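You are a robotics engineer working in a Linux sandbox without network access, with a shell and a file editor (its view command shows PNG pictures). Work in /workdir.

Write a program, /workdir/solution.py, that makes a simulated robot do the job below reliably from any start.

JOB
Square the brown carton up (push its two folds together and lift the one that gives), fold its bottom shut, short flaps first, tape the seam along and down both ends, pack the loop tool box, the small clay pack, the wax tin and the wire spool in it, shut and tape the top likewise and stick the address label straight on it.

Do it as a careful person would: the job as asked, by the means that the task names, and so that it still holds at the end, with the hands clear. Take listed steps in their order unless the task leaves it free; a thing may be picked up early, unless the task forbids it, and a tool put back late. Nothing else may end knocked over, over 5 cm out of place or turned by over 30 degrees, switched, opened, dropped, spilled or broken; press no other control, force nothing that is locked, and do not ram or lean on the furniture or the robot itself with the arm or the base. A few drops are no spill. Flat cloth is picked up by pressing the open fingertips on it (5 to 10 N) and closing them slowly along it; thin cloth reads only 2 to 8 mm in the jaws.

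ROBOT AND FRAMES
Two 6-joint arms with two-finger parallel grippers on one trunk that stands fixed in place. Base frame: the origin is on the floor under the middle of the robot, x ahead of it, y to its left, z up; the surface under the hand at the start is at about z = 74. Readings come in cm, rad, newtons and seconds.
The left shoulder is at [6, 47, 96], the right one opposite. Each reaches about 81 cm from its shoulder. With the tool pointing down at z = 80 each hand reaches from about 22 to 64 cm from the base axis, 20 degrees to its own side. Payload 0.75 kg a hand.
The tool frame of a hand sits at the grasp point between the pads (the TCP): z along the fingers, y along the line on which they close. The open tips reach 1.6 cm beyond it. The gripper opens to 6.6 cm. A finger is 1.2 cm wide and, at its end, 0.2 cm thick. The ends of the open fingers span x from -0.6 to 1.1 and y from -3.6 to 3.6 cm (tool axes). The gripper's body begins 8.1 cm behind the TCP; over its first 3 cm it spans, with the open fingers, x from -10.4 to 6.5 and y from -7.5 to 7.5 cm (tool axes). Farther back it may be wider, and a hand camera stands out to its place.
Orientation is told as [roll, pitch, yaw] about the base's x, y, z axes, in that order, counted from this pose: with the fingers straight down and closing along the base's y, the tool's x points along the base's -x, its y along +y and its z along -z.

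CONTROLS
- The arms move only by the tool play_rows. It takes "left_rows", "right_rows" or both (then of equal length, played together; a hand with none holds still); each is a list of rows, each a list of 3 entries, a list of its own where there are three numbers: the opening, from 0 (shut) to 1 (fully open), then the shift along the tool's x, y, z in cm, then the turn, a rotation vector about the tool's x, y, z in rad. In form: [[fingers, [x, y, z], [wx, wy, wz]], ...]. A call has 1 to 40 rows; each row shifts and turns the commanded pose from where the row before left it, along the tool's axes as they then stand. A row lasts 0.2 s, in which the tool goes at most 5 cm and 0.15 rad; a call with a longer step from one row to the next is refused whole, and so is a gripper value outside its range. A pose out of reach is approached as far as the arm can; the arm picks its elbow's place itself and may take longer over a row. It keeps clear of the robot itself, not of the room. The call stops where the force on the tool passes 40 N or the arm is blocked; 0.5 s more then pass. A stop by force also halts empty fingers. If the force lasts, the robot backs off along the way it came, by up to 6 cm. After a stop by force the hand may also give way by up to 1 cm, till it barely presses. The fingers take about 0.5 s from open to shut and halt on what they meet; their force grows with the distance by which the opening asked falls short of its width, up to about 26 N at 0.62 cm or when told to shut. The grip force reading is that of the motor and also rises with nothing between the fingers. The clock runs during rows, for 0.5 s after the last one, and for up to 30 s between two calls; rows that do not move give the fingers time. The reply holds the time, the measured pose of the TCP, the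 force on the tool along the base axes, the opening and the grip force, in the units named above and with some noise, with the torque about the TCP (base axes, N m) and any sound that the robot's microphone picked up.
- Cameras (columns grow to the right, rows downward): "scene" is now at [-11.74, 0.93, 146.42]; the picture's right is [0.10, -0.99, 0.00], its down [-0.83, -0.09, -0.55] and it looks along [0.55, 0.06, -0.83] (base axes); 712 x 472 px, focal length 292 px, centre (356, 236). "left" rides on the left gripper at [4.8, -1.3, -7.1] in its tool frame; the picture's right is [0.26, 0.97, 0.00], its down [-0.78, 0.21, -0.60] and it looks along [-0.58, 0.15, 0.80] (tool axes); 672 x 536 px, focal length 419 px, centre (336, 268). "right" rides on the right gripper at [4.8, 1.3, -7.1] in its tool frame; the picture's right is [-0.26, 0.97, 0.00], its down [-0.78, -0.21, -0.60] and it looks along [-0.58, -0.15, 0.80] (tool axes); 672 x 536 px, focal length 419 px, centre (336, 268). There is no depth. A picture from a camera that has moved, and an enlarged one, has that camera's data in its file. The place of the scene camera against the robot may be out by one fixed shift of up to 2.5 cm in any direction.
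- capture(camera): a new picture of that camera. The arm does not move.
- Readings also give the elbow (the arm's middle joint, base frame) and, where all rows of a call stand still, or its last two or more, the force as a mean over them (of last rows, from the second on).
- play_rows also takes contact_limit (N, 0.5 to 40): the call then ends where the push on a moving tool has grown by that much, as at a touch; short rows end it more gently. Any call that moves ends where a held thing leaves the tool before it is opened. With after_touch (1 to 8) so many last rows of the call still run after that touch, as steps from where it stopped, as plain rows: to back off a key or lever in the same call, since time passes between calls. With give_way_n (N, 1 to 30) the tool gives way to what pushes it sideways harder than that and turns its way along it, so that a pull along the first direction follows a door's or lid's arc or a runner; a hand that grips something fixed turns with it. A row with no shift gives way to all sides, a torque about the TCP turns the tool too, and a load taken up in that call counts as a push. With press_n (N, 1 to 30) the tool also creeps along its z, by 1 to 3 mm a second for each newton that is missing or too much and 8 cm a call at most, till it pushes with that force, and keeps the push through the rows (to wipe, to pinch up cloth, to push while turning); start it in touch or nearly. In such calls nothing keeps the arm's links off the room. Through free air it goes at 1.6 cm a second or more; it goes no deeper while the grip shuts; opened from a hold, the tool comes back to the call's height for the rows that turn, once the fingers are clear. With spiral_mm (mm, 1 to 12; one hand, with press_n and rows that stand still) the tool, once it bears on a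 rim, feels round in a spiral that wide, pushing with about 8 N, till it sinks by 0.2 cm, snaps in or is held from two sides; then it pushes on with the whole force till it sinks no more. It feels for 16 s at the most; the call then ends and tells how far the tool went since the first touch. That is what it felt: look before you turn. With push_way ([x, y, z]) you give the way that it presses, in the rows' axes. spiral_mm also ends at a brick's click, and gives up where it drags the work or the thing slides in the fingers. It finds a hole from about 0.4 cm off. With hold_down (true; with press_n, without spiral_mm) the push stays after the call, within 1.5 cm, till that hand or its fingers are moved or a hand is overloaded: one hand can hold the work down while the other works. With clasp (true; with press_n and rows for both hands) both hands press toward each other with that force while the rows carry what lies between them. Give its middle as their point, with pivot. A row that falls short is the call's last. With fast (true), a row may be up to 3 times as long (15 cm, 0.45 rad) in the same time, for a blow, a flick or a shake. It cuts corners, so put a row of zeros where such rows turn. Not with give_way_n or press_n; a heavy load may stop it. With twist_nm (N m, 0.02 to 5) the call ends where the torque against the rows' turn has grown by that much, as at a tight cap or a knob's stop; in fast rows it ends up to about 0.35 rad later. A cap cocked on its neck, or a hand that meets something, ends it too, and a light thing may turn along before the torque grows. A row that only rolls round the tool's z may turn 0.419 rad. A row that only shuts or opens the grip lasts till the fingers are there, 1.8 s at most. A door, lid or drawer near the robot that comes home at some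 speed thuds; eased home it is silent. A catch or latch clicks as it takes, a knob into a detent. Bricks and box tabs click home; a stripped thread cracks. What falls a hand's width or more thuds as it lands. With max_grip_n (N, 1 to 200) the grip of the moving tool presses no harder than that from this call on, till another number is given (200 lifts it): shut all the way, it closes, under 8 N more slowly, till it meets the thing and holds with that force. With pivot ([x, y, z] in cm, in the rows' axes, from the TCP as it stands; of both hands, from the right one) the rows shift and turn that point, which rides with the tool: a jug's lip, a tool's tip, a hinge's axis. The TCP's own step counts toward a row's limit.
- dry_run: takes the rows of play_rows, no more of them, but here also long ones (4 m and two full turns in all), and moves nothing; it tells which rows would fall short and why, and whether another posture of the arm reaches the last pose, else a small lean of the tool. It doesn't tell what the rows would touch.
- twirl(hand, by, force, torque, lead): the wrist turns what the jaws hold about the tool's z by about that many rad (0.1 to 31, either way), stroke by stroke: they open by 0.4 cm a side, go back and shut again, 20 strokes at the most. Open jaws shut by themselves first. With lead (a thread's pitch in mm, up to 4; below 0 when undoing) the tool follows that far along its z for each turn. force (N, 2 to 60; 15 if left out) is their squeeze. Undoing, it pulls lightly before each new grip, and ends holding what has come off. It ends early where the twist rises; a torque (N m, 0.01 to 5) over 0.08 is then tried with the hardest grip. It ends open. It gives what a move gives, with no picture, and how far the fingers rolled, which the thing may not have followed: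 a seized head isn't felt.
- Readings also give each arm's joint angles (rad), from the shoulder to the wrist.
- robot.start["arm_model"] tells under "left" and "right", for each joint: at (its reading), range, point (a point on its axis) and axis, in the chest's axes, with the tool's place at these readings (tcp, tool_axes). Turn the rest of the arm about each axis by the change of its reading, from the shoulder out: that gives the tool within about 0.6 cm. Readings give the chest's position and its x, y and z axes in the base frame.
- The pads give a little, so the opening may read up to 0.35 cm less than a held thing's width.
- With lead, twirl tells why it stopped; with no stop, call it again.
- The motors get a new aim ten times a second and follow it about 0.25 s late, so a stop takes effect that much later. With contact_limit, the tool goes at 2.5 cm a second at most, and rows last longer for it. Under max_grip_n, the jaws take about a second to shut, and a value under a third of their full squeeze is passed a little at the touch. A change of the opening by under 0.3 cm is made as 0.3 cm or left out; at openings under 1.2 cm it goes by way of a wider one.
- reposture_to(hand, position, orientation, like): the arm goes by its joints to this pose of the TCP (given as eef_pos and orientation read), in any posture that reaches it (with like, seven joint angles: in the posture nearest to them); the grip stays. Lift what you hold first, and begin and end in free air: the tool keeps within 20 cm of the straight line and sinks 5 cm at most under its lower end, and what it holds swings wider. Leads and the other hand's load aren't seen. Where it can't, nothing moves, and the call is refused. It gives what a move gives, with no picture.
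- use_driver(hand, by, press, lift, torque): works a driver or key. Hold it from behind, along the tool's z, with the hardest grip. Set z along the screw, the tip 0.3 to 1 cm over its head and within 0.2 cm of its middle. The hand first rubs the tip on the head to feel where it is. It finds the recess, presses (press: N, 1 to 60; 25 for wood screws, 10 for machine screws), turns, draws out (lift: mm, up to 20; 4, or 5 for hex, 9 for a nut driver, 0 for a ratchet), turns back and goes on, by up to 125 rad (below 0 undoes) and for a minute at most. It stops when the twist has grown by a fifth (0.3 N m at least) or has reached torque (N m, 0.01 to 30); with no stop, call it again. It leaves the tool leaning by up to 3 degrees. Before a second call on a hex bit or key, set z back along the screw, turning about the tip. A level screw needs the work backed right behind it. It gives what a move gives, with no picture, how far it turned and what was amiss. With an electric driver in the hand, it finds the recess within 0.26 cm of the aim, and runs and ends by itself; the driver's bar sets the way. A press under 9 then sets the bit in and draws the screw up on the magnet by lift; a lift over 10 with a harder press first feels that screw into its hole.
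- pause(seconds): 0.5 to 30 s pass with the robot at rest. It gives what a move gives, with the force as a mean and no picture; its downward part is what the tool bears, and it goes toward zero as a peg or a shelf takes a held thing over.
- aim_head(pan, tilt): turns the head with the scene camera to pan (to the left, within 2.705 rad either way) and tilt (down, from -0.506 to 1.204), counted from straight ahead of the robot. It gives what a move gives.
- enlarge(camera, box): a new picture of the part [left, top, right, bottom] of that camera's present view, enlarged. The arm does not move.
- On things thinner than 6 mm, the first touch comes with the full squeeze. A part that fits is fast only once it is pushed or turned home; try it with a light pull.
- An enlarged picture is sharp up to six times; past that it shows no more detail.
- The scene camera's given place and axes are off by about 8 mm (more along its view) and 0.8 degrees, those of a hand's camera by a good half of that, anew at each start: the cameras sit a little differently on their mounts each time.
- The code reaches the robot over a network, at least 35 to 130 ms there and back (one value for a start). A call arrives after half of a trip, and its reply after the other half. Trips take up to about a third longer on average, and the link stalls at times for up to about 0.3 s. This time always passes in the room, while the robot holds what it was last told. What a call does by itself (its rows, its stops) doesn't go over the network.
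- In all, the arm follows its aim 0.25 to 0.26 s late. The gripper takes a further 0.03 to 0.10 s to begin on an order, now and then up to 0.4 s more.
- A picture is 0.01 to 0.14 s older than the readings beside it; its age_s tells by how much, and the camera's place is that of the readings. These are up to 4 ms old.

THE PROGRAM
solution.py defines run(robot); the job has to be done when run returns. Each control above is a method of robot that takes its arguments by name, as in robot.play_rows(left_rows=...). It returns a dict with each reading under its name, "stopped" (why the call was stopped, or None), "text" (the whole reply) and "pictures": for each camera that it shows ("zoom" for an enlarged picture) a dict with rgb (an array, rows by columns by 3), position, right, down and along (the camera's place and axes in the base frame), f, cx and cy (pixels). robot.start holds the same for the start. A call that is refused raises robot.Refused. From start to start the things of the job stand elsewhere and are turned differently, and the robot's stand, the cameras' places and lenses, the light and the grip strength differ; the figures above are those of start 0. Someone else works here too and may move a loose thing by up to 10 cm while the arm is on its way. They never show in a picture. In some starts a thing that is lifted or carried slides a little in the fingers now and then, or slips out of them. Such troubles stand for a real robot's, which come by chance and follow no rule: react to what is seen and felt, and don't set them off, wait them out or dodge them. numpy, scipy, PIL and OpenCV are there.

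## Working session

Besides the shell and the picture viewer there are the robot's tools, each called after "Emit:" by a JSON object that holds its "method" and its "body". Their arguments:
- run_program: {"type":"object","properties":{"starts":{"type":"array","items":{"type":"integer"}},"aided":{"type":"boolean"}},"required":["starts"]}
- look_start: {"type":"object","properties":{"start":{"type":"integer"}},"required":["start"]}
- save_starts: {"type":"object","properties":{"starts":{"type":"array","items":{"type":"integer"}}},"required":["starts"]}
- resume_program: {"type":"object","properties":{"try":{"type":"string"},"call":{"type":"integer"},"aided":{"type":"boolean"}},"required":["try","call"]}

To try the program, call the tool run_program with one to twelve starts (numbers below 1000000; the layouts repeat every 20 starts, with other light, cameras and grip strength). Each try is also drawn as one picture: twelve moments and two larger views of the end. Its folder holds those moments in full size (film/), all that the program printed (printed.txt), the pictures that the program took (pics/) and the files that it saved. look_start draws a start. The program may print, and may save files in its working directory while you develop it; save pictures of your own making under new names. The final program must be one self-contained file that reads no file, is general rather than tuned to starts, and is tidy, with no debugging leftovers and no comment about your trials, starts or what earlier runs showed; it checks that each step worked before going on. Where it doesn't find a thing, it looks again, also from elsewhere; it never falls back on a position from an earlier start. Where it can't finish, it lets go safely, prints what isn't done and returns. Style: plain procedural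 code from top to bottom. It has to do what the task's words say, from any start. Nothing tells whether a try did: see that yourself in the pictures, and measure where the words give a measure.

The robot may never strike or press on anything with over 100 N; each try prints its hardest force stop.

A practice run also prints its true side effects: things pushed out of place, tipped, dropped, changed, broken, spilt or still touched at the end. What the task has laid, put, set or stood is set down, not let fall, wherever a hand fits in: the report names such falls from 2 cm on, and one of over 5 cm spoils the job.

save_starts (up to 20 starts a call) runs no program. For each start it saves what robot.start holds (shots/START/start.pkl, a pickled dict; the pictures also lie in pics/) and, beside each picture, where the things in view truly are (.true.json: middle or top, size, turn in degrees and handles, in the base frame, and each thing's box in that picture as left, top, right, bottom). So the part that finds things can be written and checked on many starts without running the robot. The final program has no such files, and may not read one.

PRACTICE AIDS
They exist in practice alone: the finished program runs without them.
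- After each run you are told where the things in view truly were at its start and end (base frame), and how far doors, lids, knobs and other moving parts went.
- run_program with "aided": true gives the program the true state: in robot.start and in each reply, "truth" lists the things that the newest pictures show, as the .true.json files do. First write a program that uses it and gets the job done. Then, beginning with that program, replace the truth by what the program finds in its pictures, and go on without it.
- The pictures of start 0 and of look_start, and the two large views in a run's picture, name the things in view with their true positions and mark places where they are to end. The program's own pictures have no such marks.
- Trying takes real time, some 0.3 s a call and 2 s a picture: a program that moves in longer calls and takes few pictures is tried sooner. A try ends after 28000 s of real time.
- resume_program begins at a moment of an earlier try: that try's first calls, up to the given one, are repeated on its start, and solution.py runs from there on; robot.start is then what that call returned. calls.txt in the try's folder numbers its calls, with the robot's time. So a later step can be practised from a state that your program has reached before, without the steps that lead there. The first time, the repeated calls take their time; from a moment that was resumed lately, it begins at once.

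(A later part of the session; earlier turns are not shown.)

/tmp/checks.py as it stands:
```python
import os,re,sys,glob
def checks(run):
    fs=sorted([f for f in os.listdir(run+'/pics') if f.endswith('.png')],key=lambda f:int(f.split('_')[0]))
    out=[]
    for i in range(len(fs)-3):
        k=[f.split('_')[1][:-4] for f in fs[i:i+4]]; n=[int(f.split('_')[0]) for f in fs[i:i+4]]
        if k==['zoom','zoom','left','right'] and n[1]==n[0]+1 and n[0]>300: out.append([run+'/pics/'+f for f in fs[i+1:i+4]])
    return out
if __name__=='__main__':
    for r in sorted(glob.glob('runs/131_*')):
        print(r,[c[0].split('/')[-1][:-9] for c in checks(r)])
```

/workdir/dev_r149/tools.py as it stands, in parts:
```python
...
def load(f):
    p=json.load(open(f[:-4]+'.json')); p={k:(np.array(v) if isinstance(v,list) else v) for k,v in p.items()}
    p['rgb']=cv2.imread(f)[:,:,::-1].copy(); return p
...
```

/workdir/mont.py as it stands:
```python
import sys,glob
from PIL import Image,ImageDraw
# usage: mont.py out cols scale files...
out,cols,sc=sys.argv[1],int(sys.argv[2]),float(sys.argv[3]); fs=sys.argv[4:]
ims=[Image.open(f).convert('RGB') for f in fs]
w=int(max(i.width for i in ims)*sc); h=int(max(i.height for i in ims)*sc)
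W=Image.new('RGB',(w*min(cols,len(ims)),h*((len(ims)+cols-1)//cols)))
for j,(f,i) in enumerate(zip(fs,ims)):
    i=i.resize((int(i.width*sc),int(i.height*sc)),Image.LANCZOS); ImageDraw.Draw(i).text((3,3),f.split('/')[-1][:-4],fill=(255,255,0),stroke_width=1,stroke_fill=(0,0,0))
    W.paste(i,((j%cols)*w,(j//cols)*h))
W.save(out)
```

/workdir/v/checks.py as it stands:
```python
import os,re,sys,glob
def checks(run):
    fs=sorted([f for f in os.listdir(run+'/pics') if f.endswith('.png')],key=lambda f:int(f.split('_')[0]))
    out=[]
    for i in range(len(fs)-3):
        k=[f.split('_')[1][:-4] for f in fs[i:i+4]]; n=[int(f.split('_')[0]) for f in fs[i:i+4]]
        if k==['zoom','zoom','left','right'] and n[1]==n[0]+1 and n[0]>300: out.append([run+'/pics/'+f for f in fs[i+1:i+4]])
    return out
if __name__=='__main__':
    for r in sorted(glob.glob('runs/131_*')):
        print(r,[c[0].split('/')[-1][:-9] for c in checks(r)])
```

```bash
cd /workdir && cmp solution.py sol_v6.py && echo same && python3 v/ver.py "150_*" ver; for r in runs/150_*; do echo "$r: $(cat $r/printed.txt | tr '\n' '|')"; done; ls runs/150_start308 runs/150_start308/film; ls shots 2>/dev/null | head -30 | tr '\n' ' '
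```

```text
same
12
runs/150_start282: The carton is packed, taped and labelled.|
runs/150_start302: While trying to make room: the clay pack has been moved|While trying to pack the clay pack: the clay pack is not in the left hand|While trying to pack the clay pack: the clay pack is not in the left hand|The carton is packed, taped and labelled.|
runs/150_start304: The carton is packed, taped and labelled.|
runs/150_start305: The carton is packed, taped and labelled.|
runs/150_start307: While trying to make room: the loop tool box has been moved|The carton is packed, taped and labelled.|
runs/150_start308: While trying to tape the bottom: the tape gun has slid in the jaws|While trying to tape the bottom: the tape gun has slid in the jaws|While trying to tape the bottom: the tape gun has slid in the jaws|The carton is packed, taped and labelled.|
runs/150_start310: The carton is packed, taped and labelled.|
runs/150_start312: The carton is packed, taped and labelled.|
runs/150_start313: The carton is packed, taped and labelled.|
runs/150_start314: The carton is packed, taped and labelled.|
runs/150_start316: The carton is packed, taped and labelled.|
runs/150_start317: The carton is packed, taped and labelled.|
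runs/150_start308:
calls.txt
film
film.png
pics
printed.txt
solution.py

runs/150_start308/film:
00_0s.png
01_45s.png
02_139s.png
03_216s.png
04_340s.png
05_522s.png
06_803s.png
07_989s.png
08_1219s.png
09_1500s.png
10_2054s.png
11_2337s.png
0 1 10 11 12 13 14 15 16 17 18 19 2 240 241 242 243 244 245 246 247 248 249 250 251 252 253 254 255 256 
```

View /workdir/v/ver0.png

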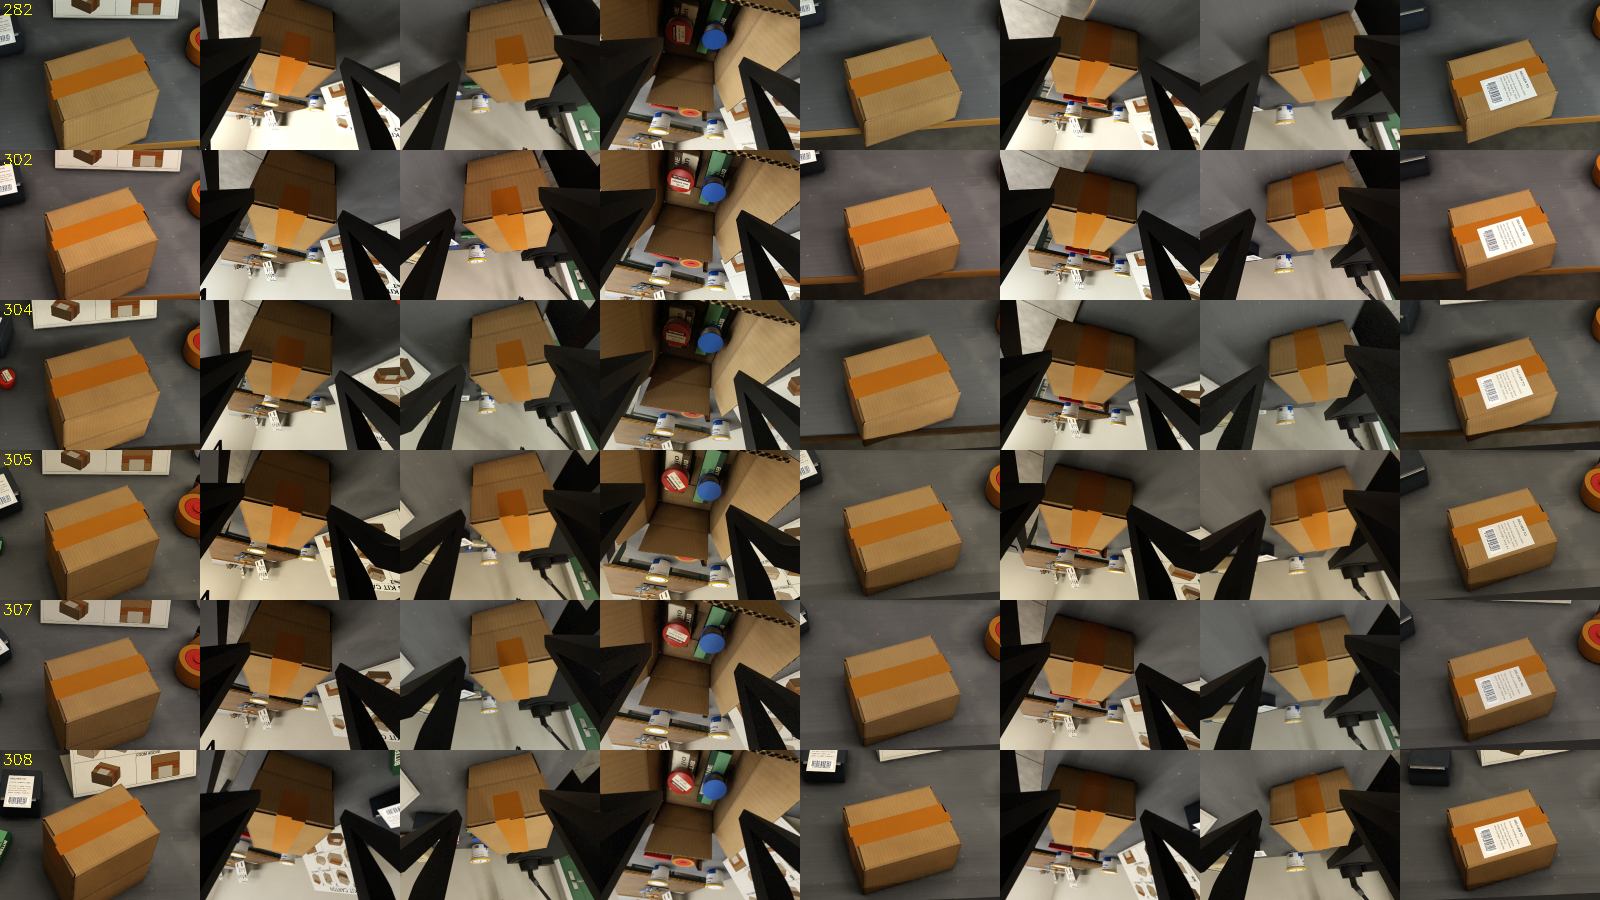

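View /workdir/v/ver1.png

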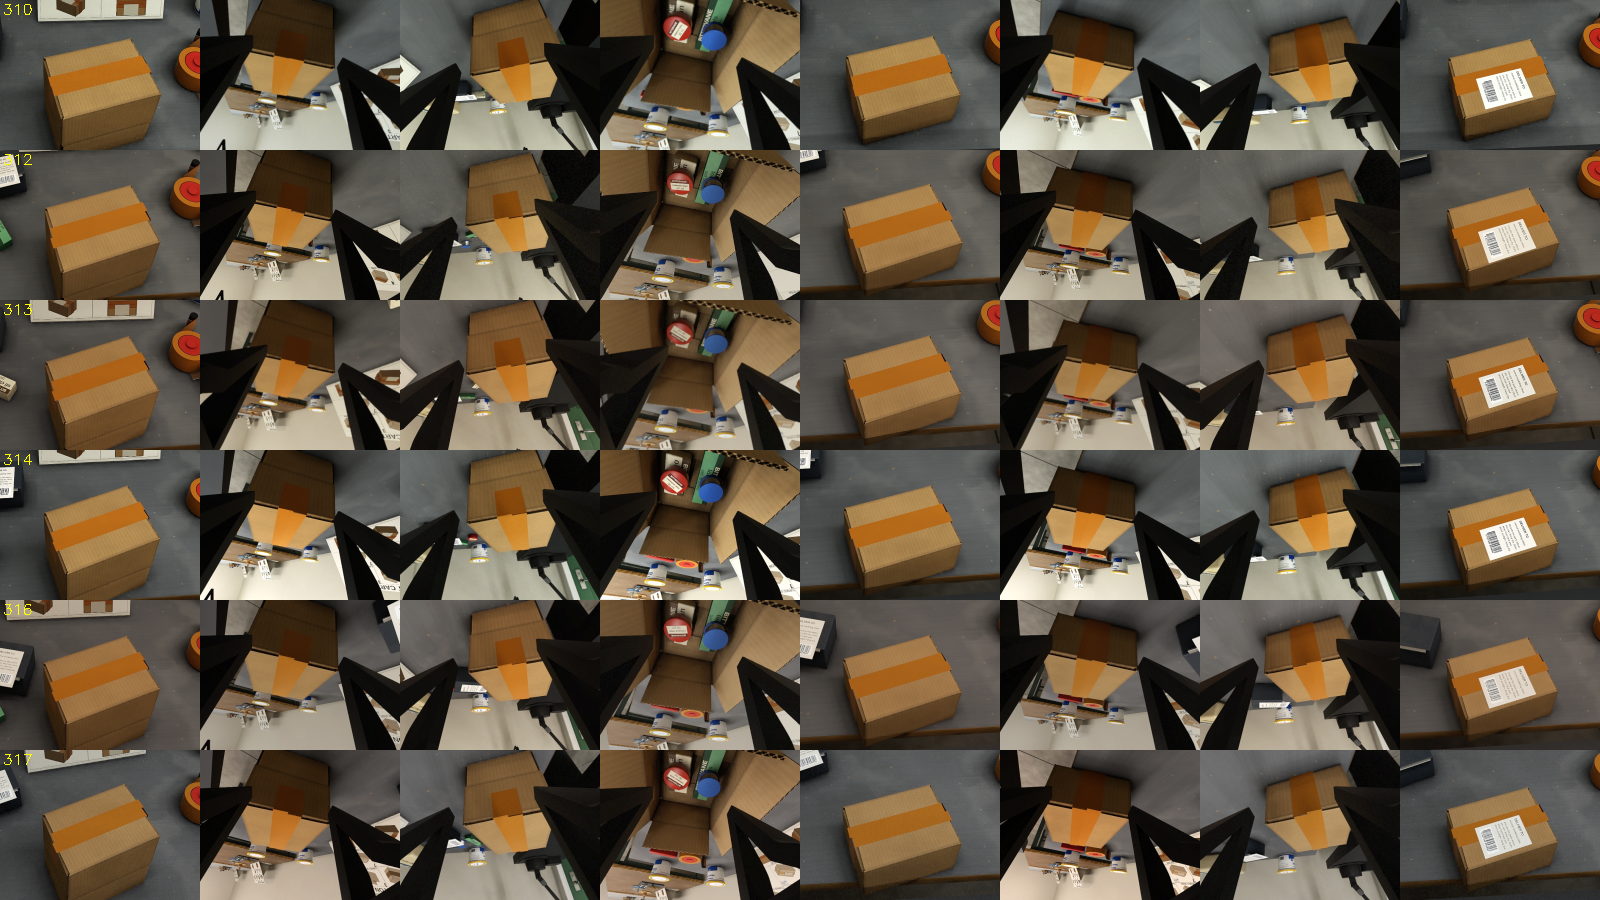

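View /workdir/runs/150_start308/film.png

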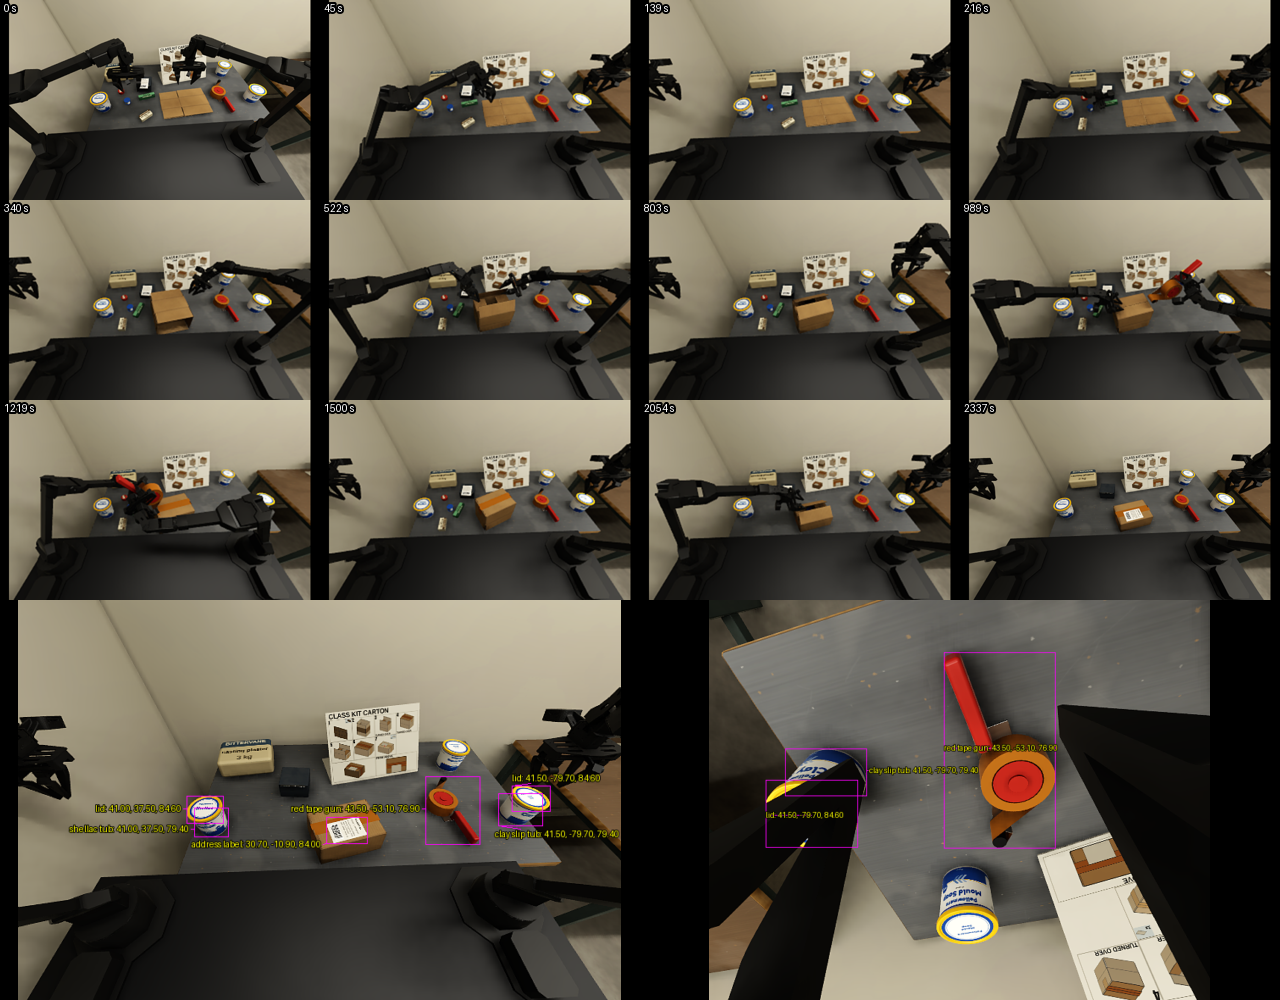

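```bash
cd /workdir && python3 - <<'E'
import json,glob
for f in glob.glob('shots/8/pics/*.true.json')+glob.glob('shots/248/pics/*.true.json'):
    j=json.load(open(f)); L=j if isinstance(j,list) else j.get('things',j)
    for t in (L if isinstance(L,list) else L.values()):
        s=json.dumps(t)
        if 'slip tub' in s or 'tape gun' in s: print(f,s[:170])
E
ls runs/150_start308/pics | grep png | sort -n | awk -F_ '$1>330 && $1<860' | tr '\n' ' '; echo; ls runs/150_start302/pics | grep png | sort -n | awk -F_ '$1>520 && $1<720' | tr '\n' ' '; echo; grep -n "has slid in the jaws" -B12 -A3 solution.py
```

```text
336_zoom.png 344_zoom.png 347_right.png 358_right.png 370_right.png 394_zoom.png 395_zoom.png 399_left.png 403_right.png 407_zoom.png 410_right.png 436_zoom.png 440_right.png 444_zoom.png 449_zoom.png 452_right.png 465_right.png 477_right.png 485_right.png 507_zoom.png 508_zoom.png 511_left.png 515_right.png 519_zoom.png 523_right.png 527_zoom.png 532_zoom.png 535_right.png 545_right.png 556_right.png 564_right.png 585_zoom.png 586_zoom.png 590_left.png 594_right.png 598_zoom.png 601_right.png 605_zoom.png 617_zoom.png 624_zoom.png 627_right.png 636_right.png 649_right.png 658_right.png 680_right.png 699_right.png 706_zoom.png 707_zoom.png 710_left.png 715_right.png 719_zoom.png 722_right.png 726_zoom.png 738_zoom.png 747_zoom.png 750_right.png 759_right.png 765_right.png 788_right.png 806_right.png 813_zoom.png 814_zoom.png 817_left.png 821_right.png 826_zoom.png 829_right.png 833_zoom.png 836_zoom.png 852_zoom.png 855_zoom.png 
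525_zoom.png 528_zoom.png 529_zoom.png 533_left.png 539_left.png 553_left.png 556_zoom.png 557_zoom.png 562_left.png 568_left.png 589_zoom.png 590_zoom.png 594_left.png 600_left.png 623_zoom.png 624_zoom.png 628_left.png 634_left.png 649_left.png 652_zoom.png 653_zoom.png 657_left.png 662_left.png 676_left.png 680_zoom.png 681_zoom.png 685_left.png 691_left.png 706_left.png 709_zoom.png 
1442-    point = c + (along - SEAM / 2) * u + (height + 0.2) * UP - abs(twist) / 30 * w
1443-    return point - R @ roller, R @ rz(twist) @ S['slant'], 0, ahead * u - down * UP
1444-
1445-
1446-def sense_gun(robot, limit=4):
1447-    """Sees how the gun has swung and slid in the jaws. The hand makes up for only a part of the swing, to keep within reach."""
1448-    seen = handle_in_hand(take(robot, 'right'))
1449-    if seen is not None:
1450-        slant, off = np.clip(seen[0], -5, 15), np.clip(seen[1] - HANDLE_END, (-5, 0, -0.8), (2.5, 0, 0.8))
1451-        S.update(slant=ry(np.clip(8, slant, slant + 5)), slid=-off[0])
1452-        S['right']['contact'] = ry(-slant) @ (ROLLER + off)
1453-    if abs(S['slid']) > limit:
1454:        raise Mishap('the tape gun has slid in the jaws')
1455-
1456-
1457-def pried():
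```

```bash
cd /workdir && P=runs/150_start308/pics; Q=runs/150_start302/pics; python3 mont.py v/a.png 5 0.45 $P/344_zoom.png $P/370_right.png $P/407_zoom.png $P/449_zoom.png $P/485_right.png $P/519_zoom.png $P/532_zoom.png $P/564_right.png $P/598_zoom.png $P/624_zoom.png $Q/557_zoom.png $Q/568_left.png $Q/590_zoom.png $Q/600_left.png $Q/624_zoom.png; ls shots/8 shots/8/pics; grep -l "slip tub" -r shots/8 shots/248 | head; sed -n 568,600p runs/150_start302/calls.txt | tr '\n' '|'
```

```text
shots/8:
pics
start.pkl

shots/8/pics:
000_left.json
000_left.png
000_left.true.json
000_right.json
000_right.png
000_right.true.json
000_scene.json
000_scene.png
000_scene.true.json
568 1121.7 s enlarge|569 1122.5 s enlarge|570 1127.6 s play_rows|571 1129.0 s play_rows|572 1130.0 s pause|573 1130.1 s capture|574 1131.6 s play_rows|575 1132.8 s play_rows|576 1133.8 s play_rows|577 1134.8 s play_rows|578 1136.0 s pause|579 1136.0 s capture|580 1138.1 s play_rows|581 1141.5 s play_rows|582 1143.1 s play_rows|583 1144.7 s play_rows|584 1149.5 s play_rows|585 1154.1 s play_rows|586 1155.1 s play_rows|587 1156.7 s play_rows|588 1158.3 s play_rows|589 1159.3 s play_rows|590 1162.3 s play_rows|591 1163.1 s play_rows|592 1164.2 s pause|593 1164.2 s capture|594 1169.7 s play_rows|595 1170.5 s play_rows|596 1170.6 s enlarge|597 1171.3 s enlarge|598 1176.8 s play_rows|599 1178.2 s play_rows|600 1179.3 s pause|
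```

View /workdir/v/a.png

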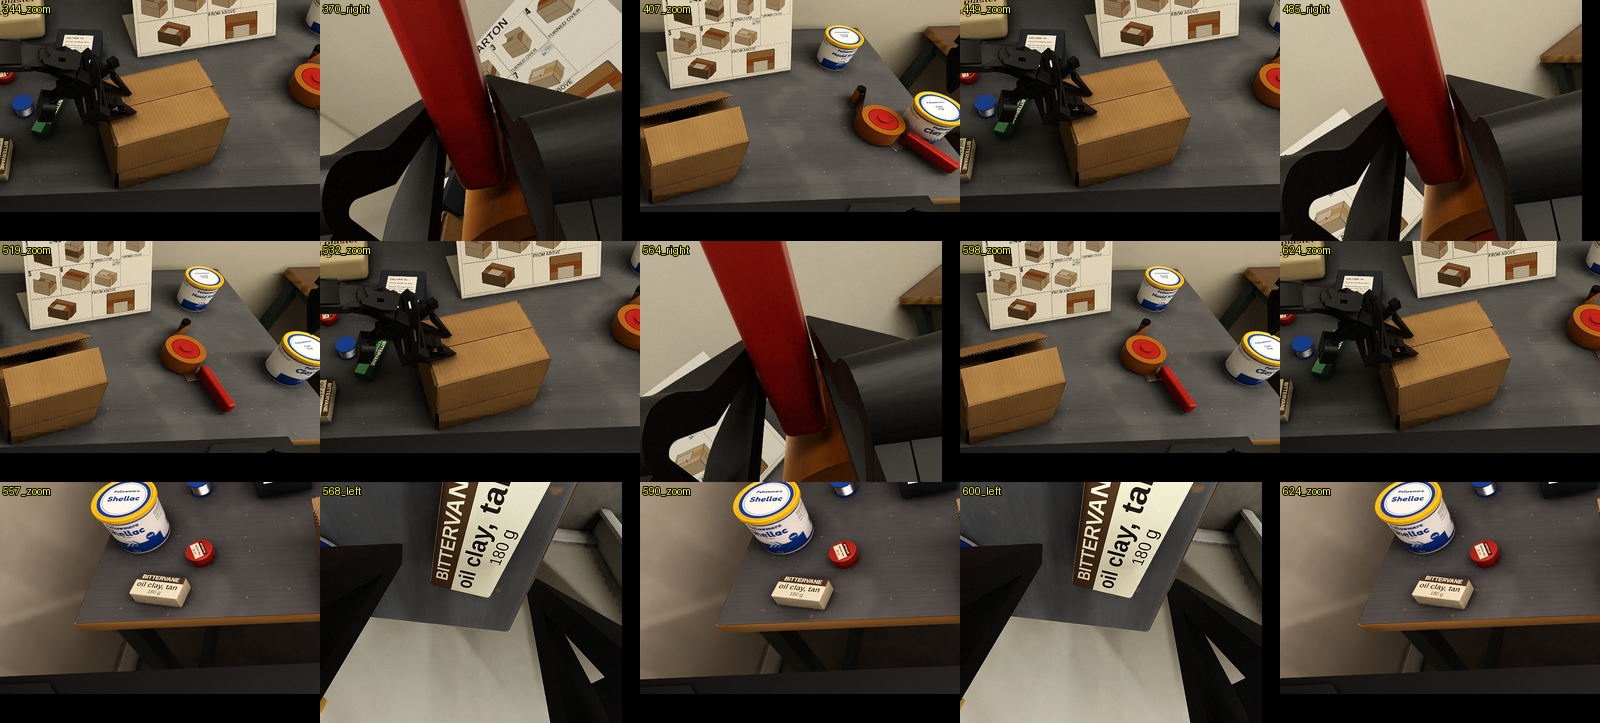

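```bash
cd /workdir && cmp solution.py runs/150_start308/solution.py && echo "same as the file that was run"; grep -n "^import\|^from" solution.py; grep -n -i "open(\|pickle\|imwrite\|imread\|np\.load\|np\.save\|truth\|debug\|TODO" solution.py; grep -n "print(" solution.py
```

```text
same as the file that was run
7:import re
8:from contextlib import suppress
9:from functools import partial
10:from itertools import product
12:import cv2
13:import numpy as np
14:from scipy.ndimage import map_coordinates
15:from scipy.optimize import least_squares
16:from scipy.spatial.transform import Rotation as Rot
17:from scipy.stats import theilslopes
1896:def push_open(robot, start, squeeze):
1969:        push_open(robot, 0, (20, 24, 17, 27)[S['attempt'] % 4])
1972:        push_open(robot, angle, 5)
2239:            print(f'While trying to {what}: {trouble}')
2260:            print('Not done:', '; '.join(what for what, _, _ in STEPS[k:]))
2262:    print('The carton is packed, taped and labelled.')
```

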